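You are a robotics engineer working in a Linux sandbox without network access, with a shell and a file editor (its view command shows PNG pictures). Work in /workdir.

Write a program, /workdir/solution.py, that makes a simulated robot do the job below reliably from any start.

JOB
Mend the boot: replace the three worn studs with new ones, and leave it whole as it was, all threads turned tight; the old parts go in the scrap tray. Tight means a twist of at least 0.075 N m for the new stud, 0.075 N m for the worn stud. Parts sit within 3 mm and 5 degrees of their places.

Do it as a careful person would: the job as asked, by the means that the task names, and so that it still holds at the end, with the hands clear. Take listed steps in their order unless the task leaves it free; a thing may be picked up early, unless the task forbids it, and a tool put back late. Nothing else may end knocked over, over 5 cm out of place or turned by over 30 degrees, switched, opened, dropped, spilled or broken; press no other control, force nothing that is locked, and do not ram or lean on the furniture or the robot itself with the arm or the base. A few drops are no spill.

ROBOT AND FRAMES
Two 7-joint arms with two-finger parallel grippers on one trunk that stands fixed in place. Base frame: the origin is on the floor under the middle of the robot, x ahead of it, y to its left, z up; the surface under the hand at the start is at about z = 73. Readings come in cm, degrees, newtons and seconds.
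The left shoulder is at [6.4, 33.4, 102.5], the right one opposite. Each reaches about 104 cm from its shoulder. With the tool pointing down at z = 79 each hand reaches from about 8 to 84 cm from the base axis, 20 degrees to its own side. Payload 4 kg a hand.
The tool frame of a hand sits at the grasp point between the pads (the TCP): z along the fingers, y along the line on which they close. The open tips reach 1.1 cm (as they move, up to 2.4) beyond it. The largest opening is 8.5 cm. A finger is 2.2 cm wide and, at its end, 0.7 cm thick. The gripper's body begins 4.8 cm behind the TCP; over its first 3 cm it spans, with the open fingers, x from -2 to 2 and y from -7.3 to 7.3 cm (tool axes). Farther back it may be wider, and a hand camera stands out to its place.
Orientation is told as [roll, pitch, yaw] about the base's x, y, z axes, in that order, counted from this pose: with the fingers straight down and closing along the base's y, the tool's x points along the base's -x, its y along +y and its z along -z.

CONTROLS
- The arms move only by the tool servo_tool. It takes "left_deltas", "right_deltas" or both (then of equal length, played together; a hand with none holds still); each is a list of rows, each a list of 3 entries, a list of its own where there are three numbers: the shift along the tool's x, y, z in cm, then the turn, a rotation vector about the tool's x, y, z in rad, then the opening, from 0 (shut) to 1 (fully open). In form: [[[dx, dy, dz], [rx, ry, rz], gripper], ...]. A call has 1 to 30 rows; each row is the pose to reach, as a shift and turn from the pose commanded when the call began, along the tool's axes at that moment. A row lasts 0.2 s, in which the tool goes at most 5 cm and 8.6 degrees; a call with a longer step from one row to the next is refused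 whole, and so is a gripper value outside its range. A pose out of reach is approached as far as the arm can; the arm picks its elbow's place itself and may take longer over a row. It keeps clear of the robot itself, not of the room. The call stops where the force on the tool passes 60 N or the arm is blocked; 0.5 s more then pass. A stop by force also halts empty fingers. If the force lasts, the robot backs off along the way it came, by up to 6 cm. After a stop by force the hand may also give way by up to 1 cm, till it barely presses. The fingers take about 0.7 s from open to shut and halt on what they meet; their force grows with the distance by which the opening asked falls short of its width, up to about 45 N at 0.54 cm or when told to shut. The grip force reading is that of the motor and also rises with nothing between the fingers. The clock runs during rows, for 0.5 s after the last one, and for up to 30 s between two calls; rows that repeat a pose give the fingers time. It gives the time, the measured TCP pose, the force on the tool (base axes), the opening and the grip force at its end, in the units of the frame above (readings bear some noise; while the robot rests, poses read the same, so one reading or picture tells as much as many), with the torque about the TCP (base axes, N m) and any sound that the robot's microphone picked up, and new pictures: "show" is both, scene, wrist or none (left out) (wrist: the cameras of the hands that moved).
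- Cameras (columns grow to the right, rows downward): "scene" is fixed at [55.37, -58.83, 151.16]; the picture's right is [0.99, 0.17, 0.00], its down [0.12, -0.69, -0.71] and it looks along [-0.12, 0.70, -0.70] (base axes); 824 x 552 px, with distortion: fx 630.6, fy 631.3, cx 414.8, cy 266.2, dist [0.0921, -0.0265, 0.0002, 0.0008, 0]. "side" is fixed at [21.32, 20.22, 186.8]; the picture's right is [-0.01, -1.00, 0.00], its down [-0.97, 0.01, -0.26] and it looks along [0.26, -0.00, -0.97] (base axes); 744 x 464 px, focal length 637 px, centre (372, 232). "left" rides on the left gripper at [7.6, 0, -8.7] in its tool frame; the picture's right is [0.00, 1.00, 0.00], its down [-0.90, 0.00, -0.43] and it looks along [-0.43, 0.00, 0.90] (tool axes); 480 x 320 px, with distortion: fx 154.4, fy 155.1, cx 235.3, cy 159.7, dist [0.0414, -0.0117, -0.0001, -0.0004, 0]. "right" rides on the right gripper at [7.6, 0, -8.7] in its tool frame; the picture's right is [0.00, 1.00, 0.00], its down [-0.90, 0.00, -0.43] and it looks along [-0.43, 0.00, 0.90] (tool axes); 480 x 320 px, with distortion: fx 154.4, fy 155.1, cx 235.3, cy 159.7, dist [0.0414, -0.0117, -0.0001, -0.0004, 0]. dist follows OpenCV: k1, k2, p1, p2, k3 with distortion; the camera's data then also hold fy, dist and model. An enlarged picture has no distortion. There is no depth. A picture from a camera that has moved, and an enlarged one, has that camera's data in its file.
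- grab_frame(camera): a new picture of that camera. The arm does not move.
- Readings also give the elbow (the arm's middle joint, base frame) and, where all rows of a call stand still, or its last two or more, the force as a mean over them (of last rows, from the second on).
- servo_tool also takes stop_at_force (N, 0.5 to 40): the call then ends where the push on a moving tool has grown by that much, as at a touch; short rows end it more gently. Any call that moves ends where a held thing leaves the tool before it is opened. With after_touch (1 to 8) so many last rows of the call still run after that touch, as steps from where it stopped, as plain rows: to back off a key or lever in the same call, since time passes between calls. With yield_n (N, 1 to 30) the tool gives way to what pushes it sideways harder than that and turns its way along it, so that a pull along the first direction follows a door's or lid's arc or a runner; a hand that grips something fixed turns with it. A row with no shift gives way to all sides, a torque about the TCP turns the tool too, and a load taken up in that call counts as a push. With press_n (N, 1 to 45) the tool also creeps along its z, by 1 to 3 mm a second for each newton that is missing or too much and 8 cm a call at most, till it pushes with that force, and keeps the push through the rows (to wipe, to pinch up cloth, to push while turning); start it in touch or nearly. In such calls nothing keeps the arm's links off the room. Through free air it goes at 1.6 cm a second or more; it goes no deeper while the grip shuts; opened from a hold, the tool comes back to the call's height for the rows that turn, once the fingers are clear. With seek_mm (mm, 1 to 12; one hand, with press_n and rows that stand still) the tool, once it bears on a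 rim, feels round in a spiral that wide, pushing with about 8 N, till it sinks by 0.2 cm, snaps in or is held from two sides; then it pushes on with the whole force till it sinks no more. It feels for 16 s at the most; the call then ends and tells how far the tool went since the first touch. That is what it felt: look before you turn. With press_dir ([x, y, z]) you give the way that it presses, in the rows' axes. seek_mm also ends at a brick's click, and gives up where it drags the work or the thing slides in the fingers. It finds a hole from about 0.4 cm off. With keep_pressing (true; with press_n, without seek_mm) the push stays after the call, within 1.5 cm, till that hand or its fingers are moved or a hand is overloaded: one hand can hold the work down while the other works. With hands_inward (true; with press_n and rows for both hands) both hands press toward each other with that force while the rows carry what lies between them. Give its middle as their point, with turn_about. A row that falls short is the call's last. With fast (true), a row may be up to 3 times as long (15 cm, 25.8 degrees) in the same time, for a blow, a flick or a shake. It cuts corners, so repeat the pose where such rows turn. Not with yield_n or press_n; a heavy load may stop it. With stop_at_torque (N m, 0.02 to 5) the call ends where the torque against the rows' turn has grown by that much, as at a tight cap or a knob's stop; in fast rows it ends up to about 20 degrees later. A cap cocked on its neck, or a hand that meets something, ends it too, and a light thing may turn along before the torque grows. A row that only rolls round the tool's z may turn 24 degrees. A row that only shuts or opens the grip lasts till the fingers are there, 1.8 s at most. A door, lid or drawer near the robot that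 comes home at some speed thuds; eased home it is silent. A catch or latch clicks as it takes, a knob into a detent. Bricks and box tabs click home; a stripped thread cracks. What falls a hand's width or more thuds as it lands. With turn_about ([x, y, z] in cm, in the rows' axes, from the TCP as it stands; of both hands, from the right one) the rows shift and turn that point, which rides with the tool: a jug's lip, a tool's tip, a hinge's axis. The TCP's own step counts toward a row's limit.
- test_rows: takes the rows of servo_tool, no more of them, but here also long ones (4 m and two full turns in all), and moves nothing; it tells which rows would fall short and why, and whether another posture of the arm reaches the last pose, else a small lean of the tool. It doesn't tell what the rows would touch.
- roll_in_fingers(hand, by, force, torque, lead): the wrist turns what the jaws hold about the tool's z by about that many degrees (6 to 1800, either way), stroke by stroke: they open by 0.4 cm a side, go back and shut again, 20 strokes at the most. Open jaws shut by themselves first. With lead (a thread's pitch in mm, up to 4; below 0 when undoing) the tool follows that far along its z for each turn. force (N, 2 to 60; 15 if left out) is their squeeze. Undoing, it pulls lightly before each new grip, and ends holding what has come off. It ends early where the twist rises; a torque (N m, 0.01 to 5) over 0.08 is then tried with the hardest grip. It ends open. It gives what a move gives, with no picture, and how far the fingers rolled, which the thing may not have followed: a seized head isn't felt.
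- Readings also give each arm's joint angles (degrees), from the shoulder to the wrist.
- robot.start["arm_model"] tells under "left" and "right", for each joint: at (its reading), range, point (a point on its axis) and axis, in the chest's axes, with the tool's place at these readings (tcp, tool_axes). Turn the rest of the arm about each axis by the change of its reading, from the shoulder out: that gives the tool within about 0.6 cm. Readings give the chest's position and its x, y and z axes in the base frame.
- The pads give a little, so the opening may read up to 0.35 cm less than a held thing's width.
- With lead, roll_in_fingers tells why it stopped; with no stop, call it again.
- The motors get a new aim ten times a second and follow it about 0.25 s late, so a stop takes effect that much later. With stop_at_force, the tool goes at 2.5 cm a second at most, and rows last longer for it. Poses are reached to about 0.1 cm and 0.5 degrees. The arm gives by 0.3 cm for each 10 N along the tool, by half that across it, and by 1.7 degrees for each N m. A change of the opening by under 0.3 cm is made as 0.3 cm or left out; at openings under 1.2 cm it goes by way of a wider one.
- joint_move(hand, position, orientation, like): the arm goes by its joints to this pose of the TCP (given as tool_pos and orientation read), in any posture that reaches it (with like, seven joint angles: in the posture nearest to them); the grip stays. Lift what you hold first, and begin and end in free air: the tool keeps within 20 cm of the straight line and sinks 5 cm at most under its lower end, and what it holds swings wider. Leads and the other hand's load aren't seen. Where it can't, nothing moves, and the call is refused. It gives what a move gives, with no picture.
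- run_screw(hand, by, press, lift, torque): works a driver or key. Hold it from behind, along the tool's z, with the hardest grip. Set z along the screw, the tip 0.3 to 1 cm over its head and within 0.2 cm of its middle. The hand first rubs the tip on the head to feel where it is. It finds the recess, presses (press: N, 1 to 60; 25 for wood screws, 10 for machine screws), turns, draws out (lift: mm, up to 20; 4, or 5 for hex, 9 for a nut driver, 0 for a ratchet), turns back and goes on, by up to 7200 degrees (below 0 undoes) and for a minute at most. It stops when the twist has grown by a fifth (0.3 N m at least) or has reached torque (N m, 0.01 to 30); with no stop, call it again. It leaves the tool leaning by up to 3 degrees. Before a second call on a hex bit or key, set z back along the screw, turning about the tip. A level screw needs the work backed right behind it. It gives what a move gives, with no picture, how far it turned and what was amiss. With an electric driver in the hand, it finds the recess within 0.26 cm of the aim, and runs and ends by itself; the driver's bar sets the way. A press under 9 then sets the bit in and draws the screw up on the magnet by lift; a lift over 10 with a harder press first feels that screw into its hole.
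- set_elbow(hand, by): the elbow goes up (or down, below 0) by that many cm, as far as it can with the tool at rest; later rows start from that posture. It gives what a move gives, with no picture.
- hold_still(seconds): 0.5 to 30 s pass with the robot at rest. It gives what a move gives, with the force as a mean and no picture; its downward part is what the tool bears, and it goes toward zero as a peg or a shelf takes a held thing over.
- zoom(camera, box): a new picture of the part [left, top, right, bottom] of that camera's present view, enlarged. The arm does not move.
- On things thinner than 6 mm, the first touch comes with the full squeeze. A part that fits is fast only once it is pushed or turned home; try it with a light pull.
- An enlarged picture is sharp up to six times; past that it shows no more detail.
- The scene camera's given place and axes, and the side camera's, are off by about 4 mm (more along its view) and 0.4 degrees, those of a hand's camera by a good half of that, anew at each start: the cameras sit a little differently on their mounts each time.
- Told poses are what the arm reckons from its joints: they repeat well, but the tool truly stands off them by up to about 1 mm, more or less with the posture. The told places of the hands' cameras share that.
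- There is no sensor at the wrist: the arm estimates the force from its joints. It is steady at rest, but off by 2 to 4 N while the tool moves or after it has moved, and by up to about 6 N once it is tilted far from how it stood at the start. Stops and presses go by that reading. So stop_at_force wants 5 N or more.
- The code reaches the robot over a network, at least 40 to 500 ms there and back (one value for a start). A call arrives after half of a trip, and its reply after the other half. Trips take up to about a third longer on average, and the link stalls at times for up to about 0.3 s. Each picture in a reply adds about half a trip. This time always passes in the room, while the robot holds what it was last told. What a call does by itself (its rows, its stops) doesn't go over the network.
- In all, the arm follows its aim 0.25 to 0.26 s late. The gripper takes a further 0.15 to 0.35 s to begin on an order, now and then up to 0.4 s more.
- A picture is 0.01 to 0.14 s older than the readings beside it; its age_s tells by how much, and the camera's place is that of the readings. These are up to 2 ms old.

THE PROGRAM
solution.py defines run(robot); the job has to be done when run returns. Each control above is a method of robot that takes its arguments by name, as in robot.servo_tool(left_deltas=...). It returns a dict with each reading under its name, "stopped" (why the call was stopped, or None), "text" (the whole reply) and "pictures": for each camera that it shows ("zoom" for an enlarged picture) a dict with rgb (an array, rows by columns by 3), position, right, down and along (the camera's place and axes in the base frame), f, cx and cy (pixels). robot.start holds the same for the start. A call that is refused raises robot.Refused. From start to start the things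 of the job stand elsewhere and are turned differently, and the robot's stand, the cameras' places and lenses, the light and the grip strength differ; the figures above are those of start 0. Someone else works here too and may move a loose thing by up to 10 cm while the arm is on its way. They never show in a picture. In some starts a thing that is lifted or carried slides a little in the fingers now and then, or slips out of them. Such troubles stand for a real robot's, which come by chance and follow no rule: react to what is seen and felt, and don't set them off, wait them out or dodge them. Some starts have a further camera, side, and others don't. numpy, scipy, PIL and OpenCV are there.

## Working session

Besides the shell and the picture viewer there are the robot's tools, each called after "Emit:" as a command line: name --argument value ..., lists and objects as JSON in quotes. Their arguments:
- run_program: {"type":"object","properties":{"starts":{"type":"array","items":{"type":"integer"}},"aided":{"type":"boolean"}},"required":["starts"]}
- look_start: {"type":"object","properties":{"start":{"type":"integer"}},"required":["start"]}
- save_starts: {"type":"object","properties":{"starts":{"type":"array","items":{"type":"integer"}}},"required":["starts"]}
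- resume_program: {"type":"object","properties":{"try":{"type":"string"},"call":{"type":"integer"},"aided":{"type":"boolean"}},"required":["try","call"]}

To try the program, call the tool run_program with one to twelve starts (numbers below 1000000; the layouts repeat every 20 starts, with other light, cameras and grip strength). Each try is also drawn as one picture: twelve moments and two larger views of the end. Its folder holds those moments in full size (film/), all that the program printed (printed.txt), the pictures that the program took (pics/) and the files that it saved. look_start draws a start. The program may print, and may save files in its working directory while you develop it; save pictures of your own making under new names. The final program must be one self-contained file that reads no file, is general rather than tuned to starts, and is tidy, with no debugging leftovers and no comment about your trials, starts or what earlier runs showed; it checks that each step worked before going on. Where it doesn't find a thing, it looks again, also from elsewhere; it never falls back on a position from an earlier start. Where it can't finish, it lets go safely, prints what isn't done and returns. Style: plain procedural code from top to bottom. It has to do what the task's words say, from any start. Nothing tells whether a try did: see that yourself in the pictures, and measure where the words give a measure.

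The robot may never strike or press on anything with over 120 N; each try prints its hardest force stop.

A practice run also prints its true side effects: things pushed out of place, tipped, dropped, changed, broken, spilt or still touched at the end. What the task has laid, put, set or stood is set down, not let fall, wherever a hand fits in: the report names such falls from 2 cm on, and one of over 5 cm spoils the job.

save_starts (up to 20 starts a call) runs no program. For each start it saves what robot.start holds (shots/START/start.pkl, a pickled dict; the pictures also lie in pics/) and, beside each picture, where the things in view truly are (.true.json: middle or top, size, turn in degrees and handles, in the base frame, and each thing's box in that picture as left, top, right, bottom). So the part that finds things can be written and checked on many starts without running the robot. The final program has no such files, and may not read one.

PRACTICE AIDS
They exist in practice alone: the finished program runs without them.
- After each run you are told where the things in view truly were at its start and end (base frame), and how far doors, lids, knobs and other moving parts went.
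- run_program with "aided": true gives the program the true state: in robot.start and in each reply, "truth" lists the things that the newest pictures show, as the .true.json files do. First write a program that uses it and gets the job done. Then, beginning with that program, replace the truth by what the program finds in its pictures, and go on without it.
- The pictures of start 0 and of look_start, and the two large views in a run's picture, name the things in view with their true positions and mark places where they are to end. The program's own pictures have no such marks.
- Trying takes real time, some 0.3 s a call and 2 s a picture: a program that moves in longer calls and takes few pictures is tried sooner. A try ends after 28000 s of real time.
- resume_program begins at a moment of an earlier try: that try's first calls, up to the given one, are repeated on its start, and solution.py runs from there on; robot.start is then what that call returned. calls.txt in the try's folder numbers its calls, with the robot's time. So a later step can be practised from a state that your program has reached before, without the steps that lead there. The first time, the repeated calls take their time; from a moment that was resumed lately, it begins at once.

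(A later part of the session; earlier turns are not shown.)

Emit:
run_program --starts '[3,23,25,27,29,30,31,32,33,34,38,20]' --aided true

```text
start 3: the program ran to its end; ended at 1160 s after 444 calls; force stops 0; side effects: none; picture: runs/017_start3/film.png
truly, at the start (base frame, cm): new stud middle [50.3, -15.9, 76.5], turned -90.0 degrees; new stud middle [53.9, 14.5, 87.1], turned -90.0 degrees; new stud middle [48.8, 1.3, 87.1], turned -90.0 degrees; new stud middle [50.3, -21.4, 76.5], turned -90.0 degrees; new stud middle [50.3, -26.9, 76.5], turned -90.0 degrees; new stud middle [54.0, -3.9, 87.1], turned -90.0 degrees; worn stud middle [49.7, 14.5, 86.8], turned -90.0 degrees; worn stud middle [54.6, 1.9, 86.8], turned -90.0 degrees; worn stud middle [49.2, -4.7, 86.8], turned -90.0 degrees; scrap top [51.3, 30.1, 74.5], turned -90.0 degrees; football boot middle [51.8, 4.1, 80.3], turned -90.0 degrees; boot studs job board middle [51.3, 4.1, 74.4], turned -90.0 degrees
truly, at the end (base frame, cm): new stud middle [49.1, -4.1, 87.1], turned -168.0 degrees; new stud middle [53.9, 15.1, 87.1], turned -90.0 degrees; new stud middle [48.7, 1.9, 87.1], turned -90.0 degrees; new stud middle [54.5, 2.5, 87.1], turned -175.0 degrees; new stud middle [49.7, 15.1, 87.1], turned -174.0 degrees; new stud middle [53.9, -3.3, 87.1], turned -90.0 degrees; worn stud middle [51.1, 28.8, 75.3], turned -29.0 degrees; worn stud middle [52.2, 32.6, 75.3], turned -148.0 degrees; worn stud middle [52.9, 26.8, 75.3], turned -149.0 degrees; scrap top [51.3, 30.1, 74.5], turned -90.0 degrees; scrap tray middle [51.3, 30.1, 75.5], turned -90.0 degrees
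The boot is mended.

start 23: the program ran to its end; ended at 1017 s after 412 calls; force stops 0; side effects: none; picture: runs/017_start23/film.png
truly, at the start (base frame, cm): new stud middle [50.3, -15.9, 76.5], turned -90.0 degrees; new stud middle [53.9, 14.5, 87.1], turned -90.0 degrees; new stud middle [48.8, 1.3, 87.1], turned -90.0 degrees; new stud middle [50.3, -21.4, 76.5], turned -90.0 degrees; new stud middle [50.3, -26.9, 76.5], turned -90.0 degrees; new stud middle [54.0, -3.9, 87.1], turned -90.0 degrees; worn stud middle [49.7, 14.5, 86.8], turned -90.0 degrees; worn stud middle [54.6, 1.9, 86.8], turned -90.0 degrees; worn stud middle [49.2, -4.7, 86.8], turned -90.0 degrees; scrap top [51.3, 30.1, 74.5], turned -90.0 degrees; football boot middle [51.8, 4.1, 80.3], turned -90.0 degrees; boot studs job board middle [51.3, 4.1, 74.4], turned -90.0 degrees; scrap tray middle [51.3, 30.1, 75.5], turned -90.0 degrees
truly, at the end (base frame, cm): new stud middle [49.2, -4.6, 87.1], turned -173.0 degrees; new stud middle [53.8, 14.6, 87.1], turned -90.0 degrees; new stud middle [48.8, 1.4, 87.1], turned -90.0 degrees; new stud middle [54.6, 2.0, 87.1], turned -176.0 degrees; new stud middle [49.6, 14.6, 87.1], turned -171.0 degrees; new stud middle [54.0, -3.8, 87.1], turned -90.0 degrees; worn stud middle [51.1, 28.4, 75.3], turned -148.0 degrees; worn stud middle [52.3, 32.8, 75.3], turned -150.0 degrees; worn stud middle [49.4, 31.3, 75.3], turned -149.0 degrees; scrap top [51.3, 30.1, 74.5], turned -90.0 degrees; scrap tray middle [51.3, 30.1, 75.5], turned -90.0 degrees
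The boot is mended.

start 25: the program ran to its end; ended at 1097 s after 395 calls; force stops 0; side effects: none; picture: runs/017_start25/film.png
truly, at the start (base frame, cm): new stud middle [55.3, -20.9, 76.5], turned -90.0 degrees; new stud middle [58.9, 9.5, 87.1], turned -90.0 degrees; new stud middle [53.8, -3.7, 87.1], turned -90.0 degrees; new stud middle [55.3, -26.4, 76.5], turned -90.0 degrees; new stud middle [55.3, -31.9, 76.5], turned -90.0 degrees; new stud middle [59.0, -8.9, 87.1], turned -90.0 degrees; worn stud middle [54.7, 9.5, 86.8], turned -90.0 degrees; worn stud middle [59.6, -3.1, 86.8], turned -90.0 degrees; worn stud middle [54.2, -9.7, 86.8], turned -90.0 degrees; scrap top [56.3, 25.1, 74.5], turned -90.0 degrees; football boot middle [56.8, -0.9, 80.3], turned -90.0 degrees; scrap tray middle [56.3, 25.1, 75.5], turned -90.0 degrees; boot studs job board middle [56.3, -0.9, 74.4], turned -90.0 degrees
truly, at the end (base frame, cm): new stud middle [54.3, -9.7, 87.1], turned -177.0 degrees; new stud middle [59.0, 9.5, 87.1], turned -90.0 degrees; new stud middle [53.9, -3.7, 87.1], turned -90.0 degrees; new stud middle [59.7, -3.1, 87.1], turned 178.0 degrees; new stud middle [54.8, 9.5, 87.1], turned -179.0 degrees; new stud middle [59.1, -8.9, 87.1], turned -90.0 degrees; worn stud middle [56.3, 23.2, 75.3], turned -149.0 degrees; worn stud middle [54.7, 27.2, 75.3], turned -153.0 degrees; worn stud middle [58.1, 25.8, 75.3], turned -148.0 degrees; scrap top [56.3, 25.1, 74.5], turned -90.0 degrees; scrap tray middle [56.3, 25.1, 75.5], turned -90.0 degrees
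The boot is mended.

start 27: the program ran to its end; ended at 1236 s after 486 calls; force stops 0; side effects: none; picture: runs/017_start27/film.png
truly, at the start (base frame, cm): new stud middle [55.3, -5.9, 76.5], turned -90.0 degrees; new stud middle [58.9, 24.5, 87.1], turned -90.0 degrees; new stud middle [53.8, 11.3, 87.1], turned -90.0 degrees; new stud middle [55.3, -11.4, 76.5], turned -90.0 degrees; new stud middle [55.3, -16.9, 76.5], turned -90.0 degrees; new stud middle [59.0, 6.1, 87.1], turned -90.0 degrees; worn stud middle [54.7, 24.5, 86.8], turned -90.0 degrees; worn stud middle [59.6, 11.9, 86.8], turned -90.0 degrees; worn stud middle [54.2, 5.3, 86.8], turned -90.0 degrees; scrap top [56.3, 40.1, 74.5], turned -90.0 degrees; football boot middle [56.8, 14.1, 80.3], turned -90.0 degrees; boot studs job board middle [56.3, 14.1, 74.4], turned -90.0 degrees
truly, at the end (base frame, cm): new stud middle [59.4, 11.8, 87.1], turned 130.0 degrees; new stud middle [58.7, 24.4, 87.1], turned -90.0 degrees; new stud middle [53.6, 11.3, 87.1], turned -90.0 degrees; new stud middle [53.9, 5.3, 87.1], turned -10.0 degrees; new stud middle [54.5, 24.5, 87.1], turned 160.0 degrees; new stud middle [58.7, 6.0, 87.1], turned -90.0 degrees; worn stud middle [56.3, 38.1, 75.3], turned 91.0 degrees; worn stud middle [55.4, 42.0, 75.3], turned -150.0 degrees; worn stud middle [58.0, 40.6, 75.3], turned -150.0 degrees; scrap top [56.4, 40.1, 74.5], turned -90.0 degrees; scrap tray middle [56.4, 40.1, 75.5], turned -90.0 degrees
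Trying again: the stud has slipped out of the fingers.
The boot is mended.

start 29: the program ran to its end; ended at 1024 s after 394 calls; force stops 0; side effects: none; picture: runs/017_start29/film.png
truly, at the start (base frame, cm): new stud middle [45.3, -10.9, 76.5], turned -90.0 degrees; new stud middle [48.9, 19.5, 87.1], turned -90.0 degrees; new stud middle [43.8, 6.3, 87.1], turned -90.0 degrees; new stud middle [45.3, -16.4, 76.5], turned -90.0 degrees; new stud middle [45.3, -21.9, 76.5], turned -90.0 degrees; new stud middle [49.0, 1.1, 87.1], turned -90.0 degrees; worn stud middle [44.7, 19.5, 86.8], turned -90.0 degrees; worn stud middle [49.6, 6.9, 86.8], turned -90.0 degrees; worn stud middle [44.2, 0.3, 86.8], turned -90.0 degrees; scrap top [46.3, 35.1, 74.5], turned -90.0 degrees; football boot middle [46.8, 9.1, 80.3], turned -90.0 degrees; scrap tray middle [46.3, 35.1, 75.5], turned -90.0 degrees; boot studs job board middle [46.3, 9.1, 74.4], turned -90.0 degrees; boot stud leaflet middle [79.6, 30.2, 86.3], turned -102.0 degrees
truly, at the end (base frame, cm): new stud middle [44.5, 19.5, 87.1], turned 155.0 degrees; new stud middle [48.7, 19.5, 87.1], turned -90.0 degrees; new stud middle [43.6, 6.3, 87.1], turned -90.0 degrees; new stud middle [44.0, 0.3, 87.1], turned -165.0 degrees; new stud middle [49.4, 6.9, 87.1], turned -169.0 degrees; new stud middle [48.8, 1.1, 87.1], turned -90.0 degrees; worn stud middle [46.3, 33.9, 75.3], turned 92.0 degrees; worn stud middle [47.4, 37.5, 75.3], turned -148.0 degrees; worn stud middle [47.9, 31.5, 75.3], turned -148.0 degrees; scrap top [46.3, 35.1, 74.5], turned -90.0 degrees; scrap tray middle [46.3, 35.1, 75.5], turned -90.0 degrees; football boot middle [46.6, 9.1, 80.3],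 turned -90.0 degrees
The boot is mended.

start 30: the program ran to its end; ended at 1113 s after 382 calls; force stops 0; side effects: none; picture: runs/017_start30/film.png
truly, at the start (base frame, cm): new stud middle [55.3, -15.9, 76.5], turned -90.0 degrees; new stud middle [58.9, 14.5, 87.1], turned -90.0 degrees; new stud middle [53.8, 1.3, 87.1], turned -90.0 degrees; new stud middle [55.3, -21.4, 76.5], turned -90.0 degrees; new stud middle [55.3, -26.9, 76.5], turned -90.0 degrees; new stud middle [59.0, -3.9, 87.1], turned -90.0 degrees; worn stud middle [54.7, 14.5, 86.8], turned -90.0 degrees; worn stud middle [59.6, 1.9, 86.8], turned -90.0 degrees; worn stud middle [54.2, -4.7, 86.8], turned -90.0 degrees; scrap top [56.3, 30.1, 74.5], turned -90.0 degrees; football boot middle [56.8, 4.1, 80.3], turned -90.0 degrees; scrap tray middle [56.3, 30.1, 75.5], turned -90.0 degrees; boot studs job board middle [56.3, 4.1, 74.4], turned -90.0 degrees
truly, at the end (base frame, cm): new stud middle [54.3, -4.7, 87.1], turned -176.0 degrees; new stud middle [59.0, 14.5, 87.1], turned -90.0 degrees; new stud middle [53.9, 1.3, 87.1], turned -90.0 degrees; new stud middle [59.7, 1.9, 87.1], turned 177.0 degrees; new stud middle [54.8, 14.5, 87.1], turned 176.0 degrees; new stud middle [59.1, -3.9, 87.1], turned -90.0 degrees; worn stud middle [56.7, 27.9, 75.3], turned 150.0 degrees; worn stud middle [56.2, 31.7, 75.3], turned -150.0 degrees; worn stud middle [54.7, 25.9, 75.3], turned -150.0 degrees; scrap top [56.4, 30.2, 74.5], turned -90.0 degrees; scrap tray middle [56.4, 30.2, 75.5], turned -90.0 degrees
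The boot is mended.

start 31: the program ran to its end; ended at 1043 s after 449 calls; force stops 0; side effects: none; picture: runs/017_start31/film.png
truly, at the start (base frame, cm): new stud middle [60.3, -5.9, 76.5], turned -90.0 degrees; new stud middle [63.9, 24.5, 87.1], turned -90.0 degrees; new stud middle [58.8, 11.3, 87.1], turned -90.0 degrees; new stud middle [60.3, -11.4, 76.5], turned -90.0 degrees; new stud middle [60.3, -16.9, 76.5], turned -90.0 degrees; new stud middle [64.0, 6.1, 87.1], turned -90.0 degrees; worn stud middle [59.7, 24.5, 86.8], turned -90.0 degrees; worn stud middle [64.6, 11.9, 86.8], turned -90.0 degrees; worn stud middle [59.2, 5.3, 86.8], turned -90.0 degrees; scrap top [61.3, 40.1, 74.5], turned -90.0 degrees; football boot middle [61.8, 14.1, 80.3], turned -90.0 degrees; scrap tray middle [61.3, 40.1, 75.5], turned -90.0 degrees; boot studs job board middle [61.3, 14.1, 74.4], turned -90.0 degrees
truly, at the end (base frame, cm): new stud middle [64.5, 11.8, 87.1], turned 126.0 degrees; new stud middle [63.9, 24.4, 87.1], turned -90.0 degrees; new stud middle [58.7, 11.2, 87.1], turned -90.0 degrees; new stud middle [59.1, 5.2, 87.1], turned 172.0 degrees; new stud middle [59.7, 24.4, 87.1], turned 136.0 degrees; new stud middle [63.9, 6.0, 87.1], turned -90.0 degrees; worn stud middle [61.3, 38.3, 75.3], turned -150.0 degrees; worn stud middle [60.2, 42.5, 75.3], turned -151.0 degrees; worn stud middle [63.1, 41.3, 75.3], turned -150.0 degrees; scrap top [61.4, 40.1, 74.5], turned -90.0 degrees
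The boot is mended.

start 32: the program ran to its end; ended at 1197 s after 511 calls; force stops 0; side effects: none; picture: runs/017_start32/film.png
truly, at the start (base frame, cm): new stud middle [60.3, -15.9, 76.5], turned -90.0 degrees; new stud middle [63.9, 14.5, 87.1], turned -90.0 degrees; new stud middle [58.8, 1.3, 87.1], turned -90.0 degrees; new stud middle [60.3, -21.4, 76.5], turned -90.0 degrees; new stud middle [60.3, -26.9, 76.5], turned -90.0 degrees; new stud middle [64.0, -3.9, 87.1], turned -90.0 degrees; worn stud middle [59.7, 14.5, 86.8], turned -90.0 degrees; worn stud middle [64.6, 1.9, 86.8], turned -90.0 degrees; worn stud middle [59.2, -4.7, 86.8], turned -90.0 degrees; scrap top [61.3, 30.1, 74.5], turned -90.0 degrees; football boot middle [61.8, 4.1, 80.3], turned -90.0 degrees; scrap tray middle [61.3, 30.1, 75.5], turned -90.0 degrees; boot studs job board middle [61.3, 4.1, 74.4], turned -90.0 degrees
truly, at the end (base frame, cm): new stud middle [59.1, -4.5, 87.1], turned 179.0 degrees; new stud middle [63.8, 14.7, 87.1], turned -90.0 degrees; new stud middle [58.7, 1.5, 87.1], turned -90.0 degrees; new stud middle [64.5, 2.1, 87.1], turned 144.0 degrees; new stud middle [59.6, 14.7, 87.1], turned 127.0 degrees; new stud middle [63.9, -3.7, 87.1], turned -90.0 degrees; worn stud middle [61.4, 28.3, 75.3], turned 150.0 degrees; worn stud middle [62.7, 32.5, 75.3], turned -152.0 degrees; worn stud middle [59.8, 31.1, 75.3], turned -150.0 degrees; scrap top [61.4, 30.1, 74.5], turned -90.0 degrees
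The boot is mended.

start 33: the program ran to its end; ended at 1042 s after 393 calls; force stops 0; side effects: none; picture: runs/017_start33/film.png
truly, at the start (base frame, cm): new stud middle [50.3, -15.9, 76.5], turned -90.0 degrees; new stud middle [53.9, 14.5, 87.1], turned -90.0 degrees; new stud middle [48.8, 1.3, 87.1], turned -90.0 degrees; new stud middle [50.3, -21.4, 76.5], turned -90.0 degrees; new stud middle [50.3, -26.9, 76.5], turned -90.0 degrees; new stud middle [54.0, -3.9, 87.1], turned -90.0 degrees; worn stud middle [49.7, 14.5, 86.8], turned -90.0 degrees; worn stud middle [54.6, 1.9, 86.8], turned -90.0 degrees; worn stud middle [49.2, -4.7, 86.8], turned -90.0 degrees; scrap top [51.3, 30.1, 74.5], turned -90.0 degrees; football boot middle [51.8, 4.1, 80.3], turned -90.0 degrees; scrap tray middle [51.3, 30.1, 75.5], turned -90.0 degrees; boot studs job board middle [51.3, 4.1, 74.4], turned -90.0 degrees
truly, at the end (base frame, cm): new stud middle [49.1, -4.7, 87.1], turned -169.0 degrees; new stud middle [53.8, 14.5, 87.1], turned -90.0 degrees; new stud middle [48.7, 1.3, 87.1], turned -90.0 degrees; new stud middle [54.5, 1.9, 87.1], turned -174.0 degrees; new stud middle [49.6, 14.5, 87.1], turned -173.0 degrees; new stud middle [53.9, -3.9, 87.1], turned -90.0 degrees; worn stud middle [51.2, 28.1, 75.3], turned -148.0 degrees; worn stud middle [52.6, 32.1, 75.3], turned -144.0 degrees; worn stud middle [49.4, 30.5, 75.3], turned -149.0 degrees; scrap top [51.3, 30.1, 74.5], turned -90.0 degrees; scrap tray middle [51.3, 30.1, 75.5], turned -90.0 degrees
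The boot is mended.

start 34: the program ran to its end; ended at 1228 s after 457 calls; force stops 0; side effects: none; picture: runs/017_start34/film.png
truly, at the start (base frame, cm): new stud middle [60.3, -5.9, 76.5], turned -90.0 degrees; new stud middle [63.9, 24.5, 87.1], turned -90.0 degrees; new stud middle [58.8, 11.3, 87.1], turned -90.0 degrees; new stud middle [60.3, -11.4, 76.5], turned -90.0 degrees; new stud middle [60.3, -16.9, 76.5], turned -90.0 degrees; new stud middle [64.0, 6.1, 87.1], turned -90.0 degrees; worn stud middle [59.7, 24.5, 86.8], turned -90.0 degrees; worn stud middle [64.6, 11.9, 86.8], turned -90.0 degrees; worn stud middle [59.2, 5.3, 86.8], turned -90.0 degrees; scrap top [61.3, 40.1, 74.5], turned -90.0 degrees; football boot middle [61.8, 14.1, 80.3], turned -90.0 degrees; boot studs job board middle [61.3, 14.1, 74.4], turned -90.0 degrees
truly, at the end (base frame, cm): new stud middle [64.9, 11.9, 87.1], turned 123.0 degrees; new stud middle [64.2, 24.5, 87.1], turned -90.0 degrees; new stud middle [59.1, 11.3, 87.1], turned -90.0 degrees; new stud middle [59.5, 5.3, 87.1], turned 171.0 degrees; new stud middle [60.0, 24.5, 87.1], turned 79.0 degrees; new stud middle [64.3, 6.1, 87.1], turned -90.0 degrees; worn stud middle [61.7, 38.2, 75.3], turned 90.0 degrees; worn stud middle [60.4, 42.2, 75.3], turned -150.0 degrees; worn stud middle [63.6, 40.8, 75.3], turned -150.0 degrees; scrap top [61.5, 40.1, 74.5], turned -90.0 degrees
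The boot is mended.

start 38: the program ran to its end; ended at 1124 s after 477 calls; force stops 0; side effects: none; picture: runs/017_start38/film.png
truly, at the start (base frame, cm): new stud middle [60.3, -10.9, 76.5], turned -90.0 degrees; new stud middle [63.9, 19.5, 87.1], turned -90.0 degrees; new stud middle [58.8, 6.3, 87.1], turned -90.0 degrees; new stud middle [60.3, -16.4, 76.5], turned -90.0 degrees; new stud middle [60.3, -21.9, 76.5], turned -90.0 degrees; new stud middle [64.0, 1.1, 87.1], turned -90.0 degrees; worn stud middle [59.7, 19.5, 86.8], turned -90.0 degrees; worn stud middle [64.6, 6.9, 86.8], turned -90.0 degrees; worn stud middle [59.2, 0.3, 86.8], turned -90.0 degrees; scrap top [61.3, 35.1, 74.5], turned -90.0 degrees; scrap tray middle [61.3, 35.1, 75.5], turned -90.0 degrees; football boot middle [61.8, 9.1, 80.3], turned -90.0 degrees; boot studs job board middle [61.3, 9.1, 74.4], turned -90.0 degrees
truly, at the end (base frame, cm): new stud middle [58.9, 0.4, 87.1], turned 178.0 degrees; new stud middle [63.6, 19.6, 87.1], turned -90.0 degrees; new stud middle [58.5, 6.4, 87.1], turned -90.0 degrees; new stud middle [59.4, 19.6, 87.1], turned 131.0 degrees; new stud middle [64.3, 7.0, 87.1], turned 137.0 degrees; new stud middle [63.7, 1.2, 87.1], turned -90.0 degrees; worn stud middle [61.1, 33.7, 75.3], turned 142.0 degrees; worn stud middle [61.8, 37.6, 75.3], turned -149.0 degrees; worn stud middle [62.7, 31.7, 75.3], turned -150.0 degrees; scrap top [61.4, 35.1, 74.5], turned -90.0 degrees
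The boot is mended.

start 20: the program ran to its end; ended at 964 s after 391 calls; force stops 0; side effects: none; picture: runs/017_start20/film.png
truly, at the start (base frame, cm): new stud middle [50.3, -10.9, 76.5], turned -90.0 degrees; new stud middle [53.9, 19.5, 87.1], turned -90.0 degrees; new stud middle [48.8, 6.3, 87.1], turned -90.0 degrees; new stud middle [50.3, -16.4, 76.5], turned -90.0 degrees; new stud middle [50.3, -21.9, 76.5], turned -90.0 degrees; new stud middle [54.0, 1.1, 87.1], turned -90.0 degrees; worn stud middle [49.7, 19.5, 86.8], turned -90.0 degrees; worn stud middle [54.6, 6.9, 86.8], turned -90.0 degrees; worn stud middle [49.2, 0.3, 86.8], turned -90.0 degrees; scrap top [51.3, 35.1, 74.5], turned -90.0 degrees; football boot middle [51.8, 9.1, 80.3], turned -90.0 degrees; scrap tray middle [51.3, 35.1, 75.5], turned -90.0 degrees
truly, at the end (base frame, cm): new stud middle [54.5, 7.0, 87.1], turned 110.0 degrees; new stud middle [53.8, 19.6, 87.1], turned -90.0 degrees; new stud middle [48.7, 6.3, 87.1], turned -90.0 degrees; new stud middle [49.6, 19.5, 87.1], turned 152.0 degrees; new stud middle [49.1, 0.3, 87.1], turned -169.0 degrees; new stud middle [53.9, 1.2, 87.1], turned -90.0 degrees; worn stud middle [50.9, 33.3, 75.3], turned 89.0 degrees; worn stud middle [51.3, 37.3, 75.3], turned -148.0 degrees; worn stud middle [52.7, 31.5, 75.3], turned -148.0 degrees; scrap top [51.3, 35.1, 74.5], turned -90.0 degrees; scrap tray middle [51.3, 35.1, 75.5], turned -90.0 degrees
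The boot is mended.
```

```bash
cd /workdir; python3 dev/key.py 017_start27 0 70; for s in runs/017_*; do echo $s $(grep '^tray' $s/log.txt | awk '{print $2, $NF}' | tr '\n' ';' | sed 's/000000*[0-9]//g'); done
```

```text
15 29.6 located worn [54.63 24.47 86.77] 0.65 0.74 [0. 0. 0.] [0. 0. 0.] 4.1
44 130.8 tray 144 [56.2 39.7 75.5] things 0.0
51 147.3 TRUTH laid w[56.2, 38.1, 75.3] y91 t0
59 162.7 located worn [59.52 11.89 86.73] 0.69 0.72 [0. 0. 0.] [0. 0. 0.] 3.9
89 266.7 tray 145 [56.2 39.7 75.5] things 2.5500000000000007
96 283.3 TRUTH laid w[55.4, 42.0, 75.3] y-150 t0
104 298.0 located worn [54.14 5.22 86.75] 0.75 0.71 [0. 0. 0.] [0. 0. 0.] 2.6
141 411.8 tray 145 [56.3 39.6 75.5] things 4.880000000000001
148 429.0 TRUTH laid w[56.3, 38.1, 75.3] y91 t0 w[55.4, 42.0, 75.3] y-150 t0 w[58.0, 40.6, 75.3] y-150 t0
150 430.7 tray 144 [56.3 39.7 75.5] things 7.310000000000001
156 439.9 plan [55.2 -6. 76. ] [('left', [59.4, 11.7, 86.5])]
163 455.6 located new [55.26 -5.94 76.19] 0.75 0.68 [0. 0. 0.] [0. 0. 0.] 2.8
182 486.5 located socket [59.38 11.82 86.6 ] 0.8 0.8 [0. 0. 8.] [ 0. 0. 24.] 3.2
191 503.1 TRUTH pulled n[59.5, 11.8, 87.4] y-157 t0
198 514.6 located new [59.4 11.8 87.07] 0.79 0.78 [ 0. 0. 54.] [ 0. 0. 52.] 3.5
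226 613.0 TRUTH rolled n[59.5, 11.8, 87.1] y129 t0
228 625.7 TRUTH rolled n[59.5, 11.8, 87.1] y129 t0
236 635.9 plan [ 55.2 -11.4 76. ] [('left', [54.6, 24.4, 86.5])]
243 651.9 located new [ 55.25 -11.44 76.19] 0.74 0.72 [0. 0. 0.] [0. 0. 0.] 1.7
261 682.1 located socket [54.59 24.42 86.56] 0.75 0.8 [0. 0. 6.] [ 0. 0. 24.] 3.0
270 697.5 SETBACK the stud has slipped out of the fingers
279 706.3 cand 58.1 24.3 86.5 c0.65 q0.8 [0. 180. 42.] [0.78, 0.75, 0.59]
280 706.3 cand 58.5 6.9 86.5 c0.63 q0.55 [278. 31. 19.] [0.33, 0.43, 0.27]
282 706.3 cand 59.9 10.8 86.5 c0.48 q0.47 [102. 31. -2.] [0.52, 0.5, 0.35]
289 752.2 located new [58.77 24.4 86.72] 0.73 0.78 [ 0. 0. 58.] [ 0. 0. -2.] 2.6
293 769.4 located new [58.76 6.01 86.75] 0.77 0.76 [0. 0. 0.] [0. 0. 0.] 3.1
309 791.0 cand 51.5 36.2 74.9 c0.58 q0.46 [326. 31. 4.] [0.33, 0.35, 0.32]
311 791.0 cand 50.7 34.8 74.9 c0.53 q0.46 [340. 31. 19.] [0.32, 0.34, 0.31]
314 821.8 located new [54.59 24.44 87.04] 0.62 0.67 [ 0. 0. 22.] [ 0. 0. 20.] 2.3
319 832.5 located new [54.59 24.42 87.09] 0.8 0.72 [ 0. 0. 22.] [ 0. 0. 24.] 3.0
342 878.5 plan [54.6 24.4 87. ] [('left', [53.9, 5.2, 86.5])]
345 885.5 located socket [53.94 5.21 86.56] 0.89 0.9 [ 0. 0. 40.] [0. 0. 8.] 2.6
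356 906.9 TRUTH pulled n[53.9, 5.3, 87.4] y64 t0
363 918.4 located new [53.88 5.22 87.1 ] 0.83 0.78 [ 0. 0. 36.] [ 0. 0. 36.] 2.9
390 1016.4 TRUTH rolled n[53.9, 5.3, 87.1] y-10 t0
392 1028.6 TRUTH rolled n[53.9, 5.3, 87.1] y-10 t0
400 1038.7 plan [ 55.2 -16.9 76. ] [('left', [54.5, 24.4, 86.5])]
407 1055.5 located new [ 55.23 -16.92 76.2 ] 0.75 0.72 [0. 0. 0.] [0. 0. 0.] 2.4
423 1084.5 located socket [54.49 24.41 86.59] 0.79 0.83 [ 0. 0. 38.] [ 0. 0. 24.] 2.6
435 1104.9 TRUTH pulled n[54.5, 24.5, 87.4] y-126 t0
442 1116.4 located new [54.47 24.4 87.12] 0.73 0.78 [ 0. 0. 22.] [ 0. 0. 24.] 2.2
469 1212.1 TRUTH rolled n[54.5, 24.5, 87.1] y160 t0
471 1224.3 TRUTH rolled n[54.5, 24.5, 87.1] y160 t0
of 43
runs/017_start20 143 0.0;142 2.55;143 5.1;143 7.87;
runs/017_start23 146 0.0;145 2.5;146 4.76;146 7.48;
runs/017_start25 141 0.0;141 2.38;141 4.7;141 7.13;
runs/017_start27 144 0.0;145 2.55;145 4.88;144 7.31;
runs/017_start29 141 0.0;141 2.49;141 4.82;142 7.41;
runs/017_start3 145 2.87;146 2.48;145 4.86;146 7.48;
runs/017_start30 147 0.0;147 2.64;146 4.72;147 7.35;
runs/017_start31 144 0.56;144 4.6;145 5.71;146 7.49;
runs/017_start32 144 0.0;144 2.54;145 4.94;144 7.31;
runs/017_start33 142 0.0;142 2.41;142 4.86;142 7.44;
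runs/017_start34 144 0.0;144 2.56;144 4.86;144 7.35;
runs/017_start38 141 0.0;140 2.39;140 4.6;141 7.41;
```

View /workdir/runs/017_start27/film.png

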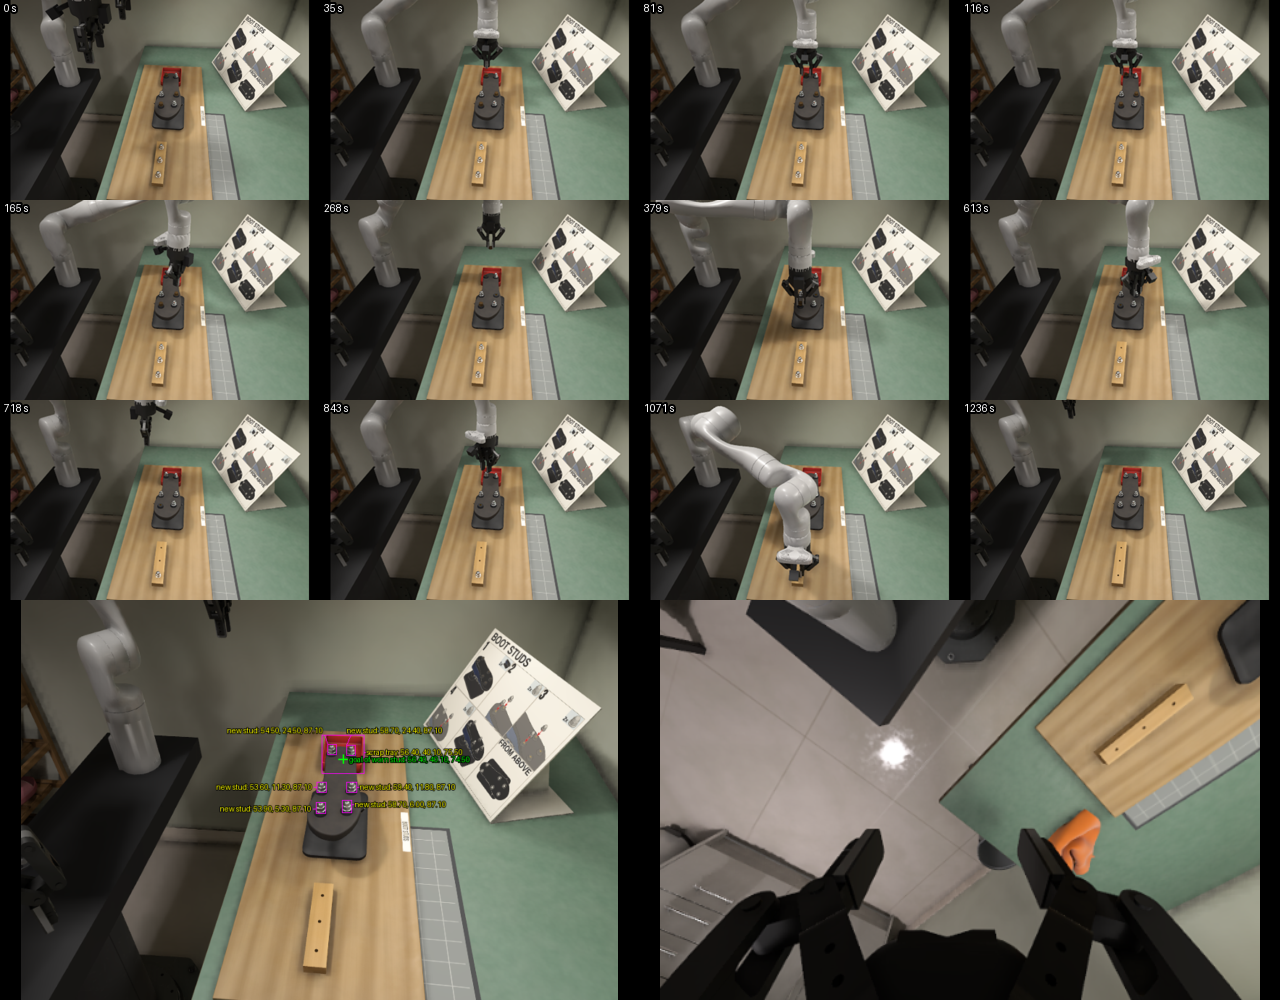

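```bash
cd /workdir; sed -n 258,345p runs/017_start27/log.txt | cut -c1-230
```

```text
TRUTH out [('new ', [55.2, -11.4, 76.8], -90.0, 1), ('foot', [56.7, 14.1, 80.3], -90.0, 0)]
  674.7 l rise<cross_to [55.25, -11.33, 93.16] [0.1, 0.1, 89.8] F [0.8, -1.3, 0.1] M 0.04 gap 1.13 42.6 J [44, 55, 9, 37, -7, 86, 51] E 8  
  677.6 l cross_to<fly [54.45, 24.43, 93.18] [0.1, 0.1, 89.8] F [-0.2, -1.0, 0.4] M -0.04 gap 1.08 42.9 J [16, 30, 11, 87, -6, 62, 85] E 27  
  682.1 l spin<locate [54.48, 24.39, 93.13] [0.2, 0.1, -90.2] F [0.1, -0.2, 1.8] M -0.09 gap 1.03 43.1 J [50, 50, 79, 89, -50, 82, -57] E 8  
located socket [54.59 24.42 86.56] 0.75 0.8 [0. 0. 6.] [ 0.  0. 24.] 3.0
  685.7 l spin<start_thread [54.41, 24.38, 93.22] [-0.1, 0.0, 17.0] F [1.9, -2.1, -0.7] M -0.11 gap 1.03 42.5 J [51, 63, 98, 89, -63, 97, -155] E 3  
  686.9 l start_thread<fit_new [54.61, 24.44, 90.88] [-0.1, -0.1, 17.0] F [-0.6, -1.2, 0.6] M 0.05 gap 1.03 42.4 J [51, 65, 96, 90, -65, 95, -154] E 3  
TRUTH over socket [('new ', [54.6, 24.4, 87.8], -162.0, 0), ('foot', [56.7, 14.1, 80.3], -90.0, 0)]
  689.1 l feel<start_thread [54.63, 24.49, 90.67] [-0.1, -0.1, 16.9] F [0.0, -0.9, 1.2] M -0.03 gap 1.03 42.4 J [51, 66, 96, 90, -66, 95, -154] E 3 STOP stopped in row 4 (left hand): the force on the tool changed by as much as w 
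  690.3 l feel<start_thread [54.63, 24.49, 90.67] [-0.1, -0.1, 16.9] F [-1.0, -1.2, 6.6] M -0.04 gap 1.03 43.0 J [51, 66, 96, 90, -66, 95, -154] E 3  
TRUTH on socket [('new ', [54.6, 24.5, 87.5], -162.0, 0), ('foot', [56.7, 14.1, 80.3], -90.0, 0)]
  696.4 l start_thread<fit_new [54.64, 24.48, 90.7] [0.0, -0.2, 47.1] F [-2.9, 1.0, 7.7] M -0.04 gap 0.99 43.0 J [-25, 51, -69, 87, 49, 75, 83] E 48  
  697.5 l back_off<start_thread [54.66, 24.43, 90.91] [0.0, 0.0, 47.2] F [-0.7, -1.7, 1.3] M -0.11 gap 0.0 34.0 J [-25, 51, -69, 87, 49, 76, 83] E 47 STOP stopped in row 3 (left hand): the held thing left the tool; the commanded p
SETBACK the stud has slipped out of the fingers
  698.8 l rise<cross_to [54.68, 24.46, 93.19] [0.0, -0.1, 47.3] F [-0.9, -1.6, -0.2] M -0.12 gap 0.0 34.0 J [-25, 50, -70, 85, 47, 78, 84] E 47  
  701.1 l cross_to<fly [48.81, 13.71, 112.04] [0.0, -0.1, 47.3] F [0.4, -1.5, -0.1] M -0.11 gap 0.0 34.6 J [-10, 37, -74, 64, 36, 101, 80] E 38  
  703.9 l spin<face [48.86, 13.74, 112.07] [-0.1, -0.1, 179.9] F [-0.4, -1.9, 0.8] M -0.1 gap 0.0 34.3 J [43, 23, 32, 66, -12, 94, -13] E 21  
layout {'middle': [56.2, 14.3, 74.1], 'along': [0.0, 1.0, 0.0], 'boot': [56.5, 13.6, 84.5], 'tray': [56.3, 40.3, 76.0]}
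  706.3 l cross_to<fly [46.98, 24.41, 102.95] [-0.1, -0.2, 179.9] F [-1.3, -2.2, 0.4] M -0.07 gap 0.0 35.1 J [36, 17, 33, 91, -9, 74, -1] E 25  
candidate [54.8 24.2 86.5] 0.72 0.61 [144.  31.  15.] {'worn': 0.66, 'new': 0.63, 'socket': 0.77}
candidate [59.1 12.2 86.5] 0.71 0.57 [324.  31.  11.] {'worn': 0.79, 'new': 0.8, 'socket': 0.45}
candidate [53.7 11.5 86.5] 0.67 0.57 [278.  31.  17.] {'worn': 0.76, 'new': 0.78, 'socket': 0.47}
candidate [58.1 24.3 86.5] 0.65 0.8 [  0. 180.  42.] {'worn': 0.78, 'new': 0.75, 'socket': 0.59}
candidate [58.5  6.9 86.5] 0.63 0.55 [278.  31.  19.] {'worn': 0.33, 'new': 0.43, 'socket': 0.27}
candidate [53.9  6.3 86.5] 0.58 0.41 [114.  31.  19.] {'worn': 0.35, 'new': 0.35, 'socket': 0.34}
candidate [59.9 10.8 86.5] 0.48 0.47 [102.  31.  -2.] {'worn': 0.52, 'new': 0.5, 'socket': 0.35}
candidate [59.7 24.5 86.5] 0.44 0.52 [182.  31.  -4.] {'worn': 0.61, 'new': 0.61, 'socket': 0.57}
candidate [50.7 38.6 74.9] 0.59 0.32 [280.  31.  45.] {'worn': 0.3, 'new': 0.33, 'socket': 0.23}
candidate [58.8 33.3 74.9] 0.52 0.26 [220.  31.  49.] {'worn': 0.21, 'new': 0.2, 'socket': 0.18}
candidate [43.9 17.7 74.9] 0.49 0.31 [-6. 31.  4.] {'worn': 0.25, 'new': 0.25, 'socket': 0.26}
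  743.0 l cross_to<fly [58.85, 24.32, 93.16] [0.2, 0.1, 179.9] F [-1.0, -0.6, -1.2] M -0.01 gap 0.0 34.8 J [26, 37, 31, 78, -19, 69, 6] E 21  
  752.2 l spin<locate [58.84, 24.28, 93.24] [0.0, 0.0, 0.1] F [0.3, -0.5, 0.4] M -0.18 gap 0.0 34.5 J [46, 60, 87, 79, -60, 93, -146] E 7  
located new [58.77 24.4  86.72] 0.73 0.78 [ 0.  0. 58.] [ 0.  0. -2.] 2.6
  758.5 l spin<cross_to [58.89, 24.3, 93.26] [0.2, -0.1, -56.9] F [-0.3, -2.1, 0.3] M -0.06 gap 0.0 34.3 J [35, 41, 48, 78, -31, 72, -108] E 17  
  761.3 l cross_to<fly [58.59, 6.38, 93.32] [-0.3, -0.1, -56.8] F [-1.1, -0.4, 0.7] M -0.12 gap 0.0 34.6 J [47, 48, 45, 64, -33, 79, -129] E 10  
  769.4 l spin<locate [58.5, 6.33, 93.21] [0.0, 0.2, 123.2] F [0.6, -1.4, 0.5] M 0.06 gap 0.0 34.6 J [2, 57, -65, 62, 50, 86, 1] E 32  
located new [58.76  6.01 86.75] 0.77 0.76 [0. 0. 0.] [0. 0. 0.] 3.1
  776.1 l cross_to<fly [37.54, 14.32, 103.01] [-0.1, 0.2, 123.3] F [-0.6, -1.7, 0.9] M -0.13 gap 0.0 34.4 J [-24, 32, -86, 97, 33, 81, -10] E 43  
  777.8 l spin<face [37.54, 14.29, 103.1] [0.0, 0.1, 179.9] F [-0.9, -1.3, -0.4] M -0.07 gap 0.0 34.8 J [-4, 13, -43, 98, 9, 72, -41] E 34  
candidate [50.8 36.2 74.9] 0.67 0.27 [180. 104.  -2.] {'worn': 0.17, 'new': 0.19, 'socket': 0.13}
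candidate [54.6 -3.1 74.9] 0.58 0.39 [264.  31.  41.] {'worn': 0.26, 'new': 0.28, 'socket': 0.24}
candidate [53.3 25.  74.9] 0.46 0.24 [322.  31.  11.] {'worn': 0.18, 'new': 0.2, 'socket': 0.21}
candidate [51.  34.6 74.9] 0.46 0.27 [176. 104.   0.] {'worn': 0.19, 'new': 0.22, 'socket': 0.13}
  791.0 l cross_to<fly [59.52, 14.33, 102.8] [0.0, -0.1, 179.8] F [-0.1, -0.4, -0.2] M -0.11 gap 0.0 34.8 J [3, 41, -35, 56, 22, 88, -32] E 31  
candidate [58.8 24.5 86.5] 0.8 0.53 [300.  31.   0.] {'worn': 0.78, 'new': 0.78, 'socket': 0.5}
candidate [58.9  6.  86.5] 0.77 0.56 [298.  31.   4.] {'worn': 0.79, 'new': 0.79, 'socket': 0.48}
candidate [59.5 11.6 86.5] 0.76 0.62 [302.  31.  47.] {'worn': 0.75, 'new': 0.75, 'socket': 0.58}
candidate [54.2 24.7 86.5] 0.73 0.56 [318.  31.   2.] {'worn': 0.67, 'new': 0.72, 'socket': 0.42}
candidate [54.4  5.5 86.5] 0.66 0.49 [-6. 31. 19.] {'worn': 0.45, 'new': 0.44, 'socket': 0.92}
candidate [54.5 11.4 86.5] 0.61 0.53 [160.  31.  28.] {'worn': 0.69, 'new': 0.71, 'socket': 0.44}
candidate [55.6 23.9 86.5] 0.59 0.53 [142.  31.   2.] {'worn': 0.68, 'new': 0.74, 'socket': 0.33}
candidate [53.  10.8 86.5] 0.58 0.53 [164.  31.  26.] {'worn': 0.7, 'new': 0.71, 'socket': 0.43}
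candidate [51.5 36.2 74.9] 0.58 0.46 [326.  31.   4.] {'worn': 0.33, 'new': 0.35, 'socket': 0.32}
candidate [61.6 35.9 74.9] 0.54 0.34 [  6. 104.   4.] {'worn': 0.24, 'new': 0.28, 'socket': 0.19}
candidate [50.7 34.8 74.9] 0.53 0.46 [340.  31.  19.] {'worn': 0.32, 'new': 0.34, 'socket': 0.31}
  815.0 l cross_to<fly [54.19, 24.68, 93.26] [0.0, 0.0, 179.9] F [-0.1, -1.7, 0.1] M -0.11 gap 0.0 34.3 J [-12, 35, -35, 86, 21, 65, -27] E 38  
  821.8 l spin<locate [54.22, 24.63, 93.24] [-0.1, 0.1, -0.2] F [-0.7, -0.7, 1.3] M -0.09 gap 0.0 34.9 J [-28, 56, -82, 85, 56, 85, 126] E 50  
located new [54.59 24.44 87.04] 0.62 0.67 [ 0.  0. 22.] [ 0.  0. 20.] 2.3
  826.3 l cross_to<fly [54.55, 24.47, 93.24] [0.0, 0.1, -0.1] F [-1.1, -0.5, 0.7] M -0.02 gap 0.0 34.5 J [-27, 56, -81, 85, 56, 85, 126] E 50  
  827.3 l set_gap<take_hold [54.54, 24.48, 93.25] [0.0, 0.1, -0.1] F [-1.1, -0.5, 0.6] M -0.01 gap 0.0 34.2 J [-27, 56, -81, 85, 56, 85, 126] E 50  
  828.5 l cross_to<fly [54.67, 24.4, 93.15] [0.0, 0.1, -0.1] F [-0.6, -1.1, 1.1] M -0.07 gap 0.0 33.9 J [-27, 57, -81, 85, 56, 85, 126] E 49  
  832.5 l spin<locate [54.67, 24.4, 93.21] [0.1, 0.2, 180.0] F [0.6, -0.9, 0.1] M -0.1 gap 0.0 34.4 J [42, 38, 55, 88, -33, 70, 18] E 15  
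located new [54.59 24.42 87.09] 0.8 0.72 [ 0.  0. 22.] [ 0.  0. 24.] 3.0
  835.9 l spin<face [54.66, 24.44, 93.2] [0.0, -0.2, 51.9] F [-0.5, -0.7, -0.4] M -0.11 gap 0.0 34.7 J [-17, 39, -48, 85, 31, 68, 92] E 41  
  837.1 l take_hold<take_out [54.54, 24.43, 92.33] [-0.3, 0.2, 52.0] F [0.7, -0.5, 1.3] M -0.03 gap 0.0 34.0 J [-18, 40, -48, 86, 31, 67, 92] E 42  
  840.0 l feel<take_hold [54.49, 24.42, 90.9] [0.2, -0.2, 52.0] F [0.1, -0.3, 1.0] M -0.11 gap 0.0 35.0 J [-17, 40, -47, 87, 32, 65, 91] E 41 STOP stopped in row 11 (left hand): the force on the tool changed by as much as  
  841.3 l feel<take_hold [54.56, 24.36, 90.87] [-0.2, 0.1, 51.9] F [-1.3, -0.3, 5.4] M -0.05 gap 0.0 33.0 J [-17, 41, -47, 87, 32, 65, 91] E 42  
felt [-0.1  -0.   -0.19]
  843.1 l back_off<take_hold [54.52, 24.39, 91.4] [-0.1, 0.2, 51.9] F [-0.7, -0.7, -0.7] M -0.11 gap 2.6 0.0 J [-17, 40, -47, 87, 31, 66, 92] E 42  
  845.1 l take_hold<take_out [54.64, 24.39, 89.38] [-0.1, 0.2, 51.9] F [0.2, -1.1, 1.5] M 0.05 gap 2.6 0.1 J [-17, 42, -46, 88, 32, 63, 91] E 42  
  846.3 l centre_on<take_hold [54.64, 24.43, 89.39] [0.2, -0.2, 51.9] F [-0.3, -1.3, 1.4] M -0.05 gap 2.6 0.1 J [-16, 42, -46, 88, 33, 63, 90] E 41  
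  847.6 l centre_on<take_hold [54.53, 24.43, 89.41] [0.2, -0.2, 51.9] F [0.3, -1.9, 2.0] M -0.01 gap 2.6 0.0 J [-17, 42, -46, 88, 33, 63, 90] E 41  
  848.8 l centre_on<take_hold [54.58, 24.41, 89.4] [-0.1, 0.2, 51.9] F [-0.2, -1.6, 2.4] M 0.01 gap 2.6 0.2 J [-17, 42, -46, 88, 32, 63, 91] E 42  
  850.2 l set_gap<take_hold [54.59, 24.41, 89.43] [-0.1, 0.2, 51.9] F [0.0, -1.5, 2.6] M 0.02 gap 1.4 42.7 J [-17, 42, -46, 88, 32, 63, 91] E 41  
TRUTH held [('new ', [54.6, 24.5, 87.4], -128.0, 0), ('foot', [56.7, 14.1, 80.3], -90.0, 0)]
  856.1 l unscrew<take_out [54.52, 24.49, 89.52] [-0.2, -0.2, -7.7] F [-0.2, 3.2, -8.0] M -0.07 gap 1.4 43.6 J [50, 54, 79, 92, -54, 80, -136] E 6  
  862.3 l unscrew<take_out [54.58, 24.41, 89.46] [-0.4, 0.3, 52.1] F [1.3, -0.6, 0.0] M 0.03 gap 2.6 0.1 J [-26, 55, -73, 88, 53, 76, 75] E 49  
  868.2 l unscrew<take_out [54.61, 24.43, 89.77] [-0.2, 0.1, -8.1] F [0.3, -1.2, 0.6] M -0.04 gap 1.4 43.0 J [49, 54, 78, 91, -53, 80, -137] E 7  
  870.6 l lift_free<unscrew [54.59, 24.45, 91.07] [-0.2, 0.1, -8.2] F [-1.0, -2.0, -1.0] M -0.13 gap 1.4 42.6 J [50, 53, 79, 90, -52, 81, -137] E 7  
TRUTH out [('new ', [54.5, 24.5, 89.0], 112.0, 1), ('foot', [56.6, 14.1, 80.3], -90.0, 0)]
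  872.3 l rise<cross_to [54.56, 24.45, 93.17] [-0.1, -0.3, -8.2] F [0.6, -0.5, 0.2] M -0.17 gap 1.4 42.7 J [50, 51, 80, 88, -51, 83, -139] E 8  
  874.0 l spin<cross_to [54.56, 24.44, 93.19] [0.3, -0.2, -57.2] F [0.7, -0.9, -0.6] M -0.08 gap 1.4 42.7 J [35, 34, 41, 88, -24, 66, -111] E 19  
  875.8 l cross_to<fly [48.96, 13.56, 99.02] [-0.1, -0.1, -57.1] F [0.0, -0.5, 1.0] M 0.0 gap 1.4 42.9 J [51, 28, 43, 86, -19, 73, -129] E 17  
  878.5 l spin<face [48.98, 13.66, 99.06] [0.3, -0.2, 179.9] F [0.6, -0.5, 0.2] M -0.1 gap 1.4 42.9 J [-10, 37, -61, 83, 32, 77, -52] E 38  
spots socket [([53.9, 5.2], 0.68, np.float64(2.6)), ([54.5, 24.4], 0.56, np.float64(3.0)), ([43.8, 14.6], 0.15, np.float64(12.7)), ([43.8, 12.3], 0.15, np.float64(12.7))]
plan [54.6 24.4 87. ] [('left', [53.9, 5.2, 86.5])]
  880.7 l cross_to<fly [53.9, 5.2, 93.09] [-0.1, 0.1, -179.9] F [-0.1, 0.1, 1.1] M 0.01 gap 1.4 42.8 J [4, 49, -54, 71, 38, 77, -56] E 31  
  885.5 l spin<locate [53.86, 5.21, 93.13] [0.1, 0.1, 0.0] F [1.0, -0.6, 0.4] M -0.06 gap 1.4 42.5 J [-1, 65, -87, 71, 65, 95, 109] E 34  
```

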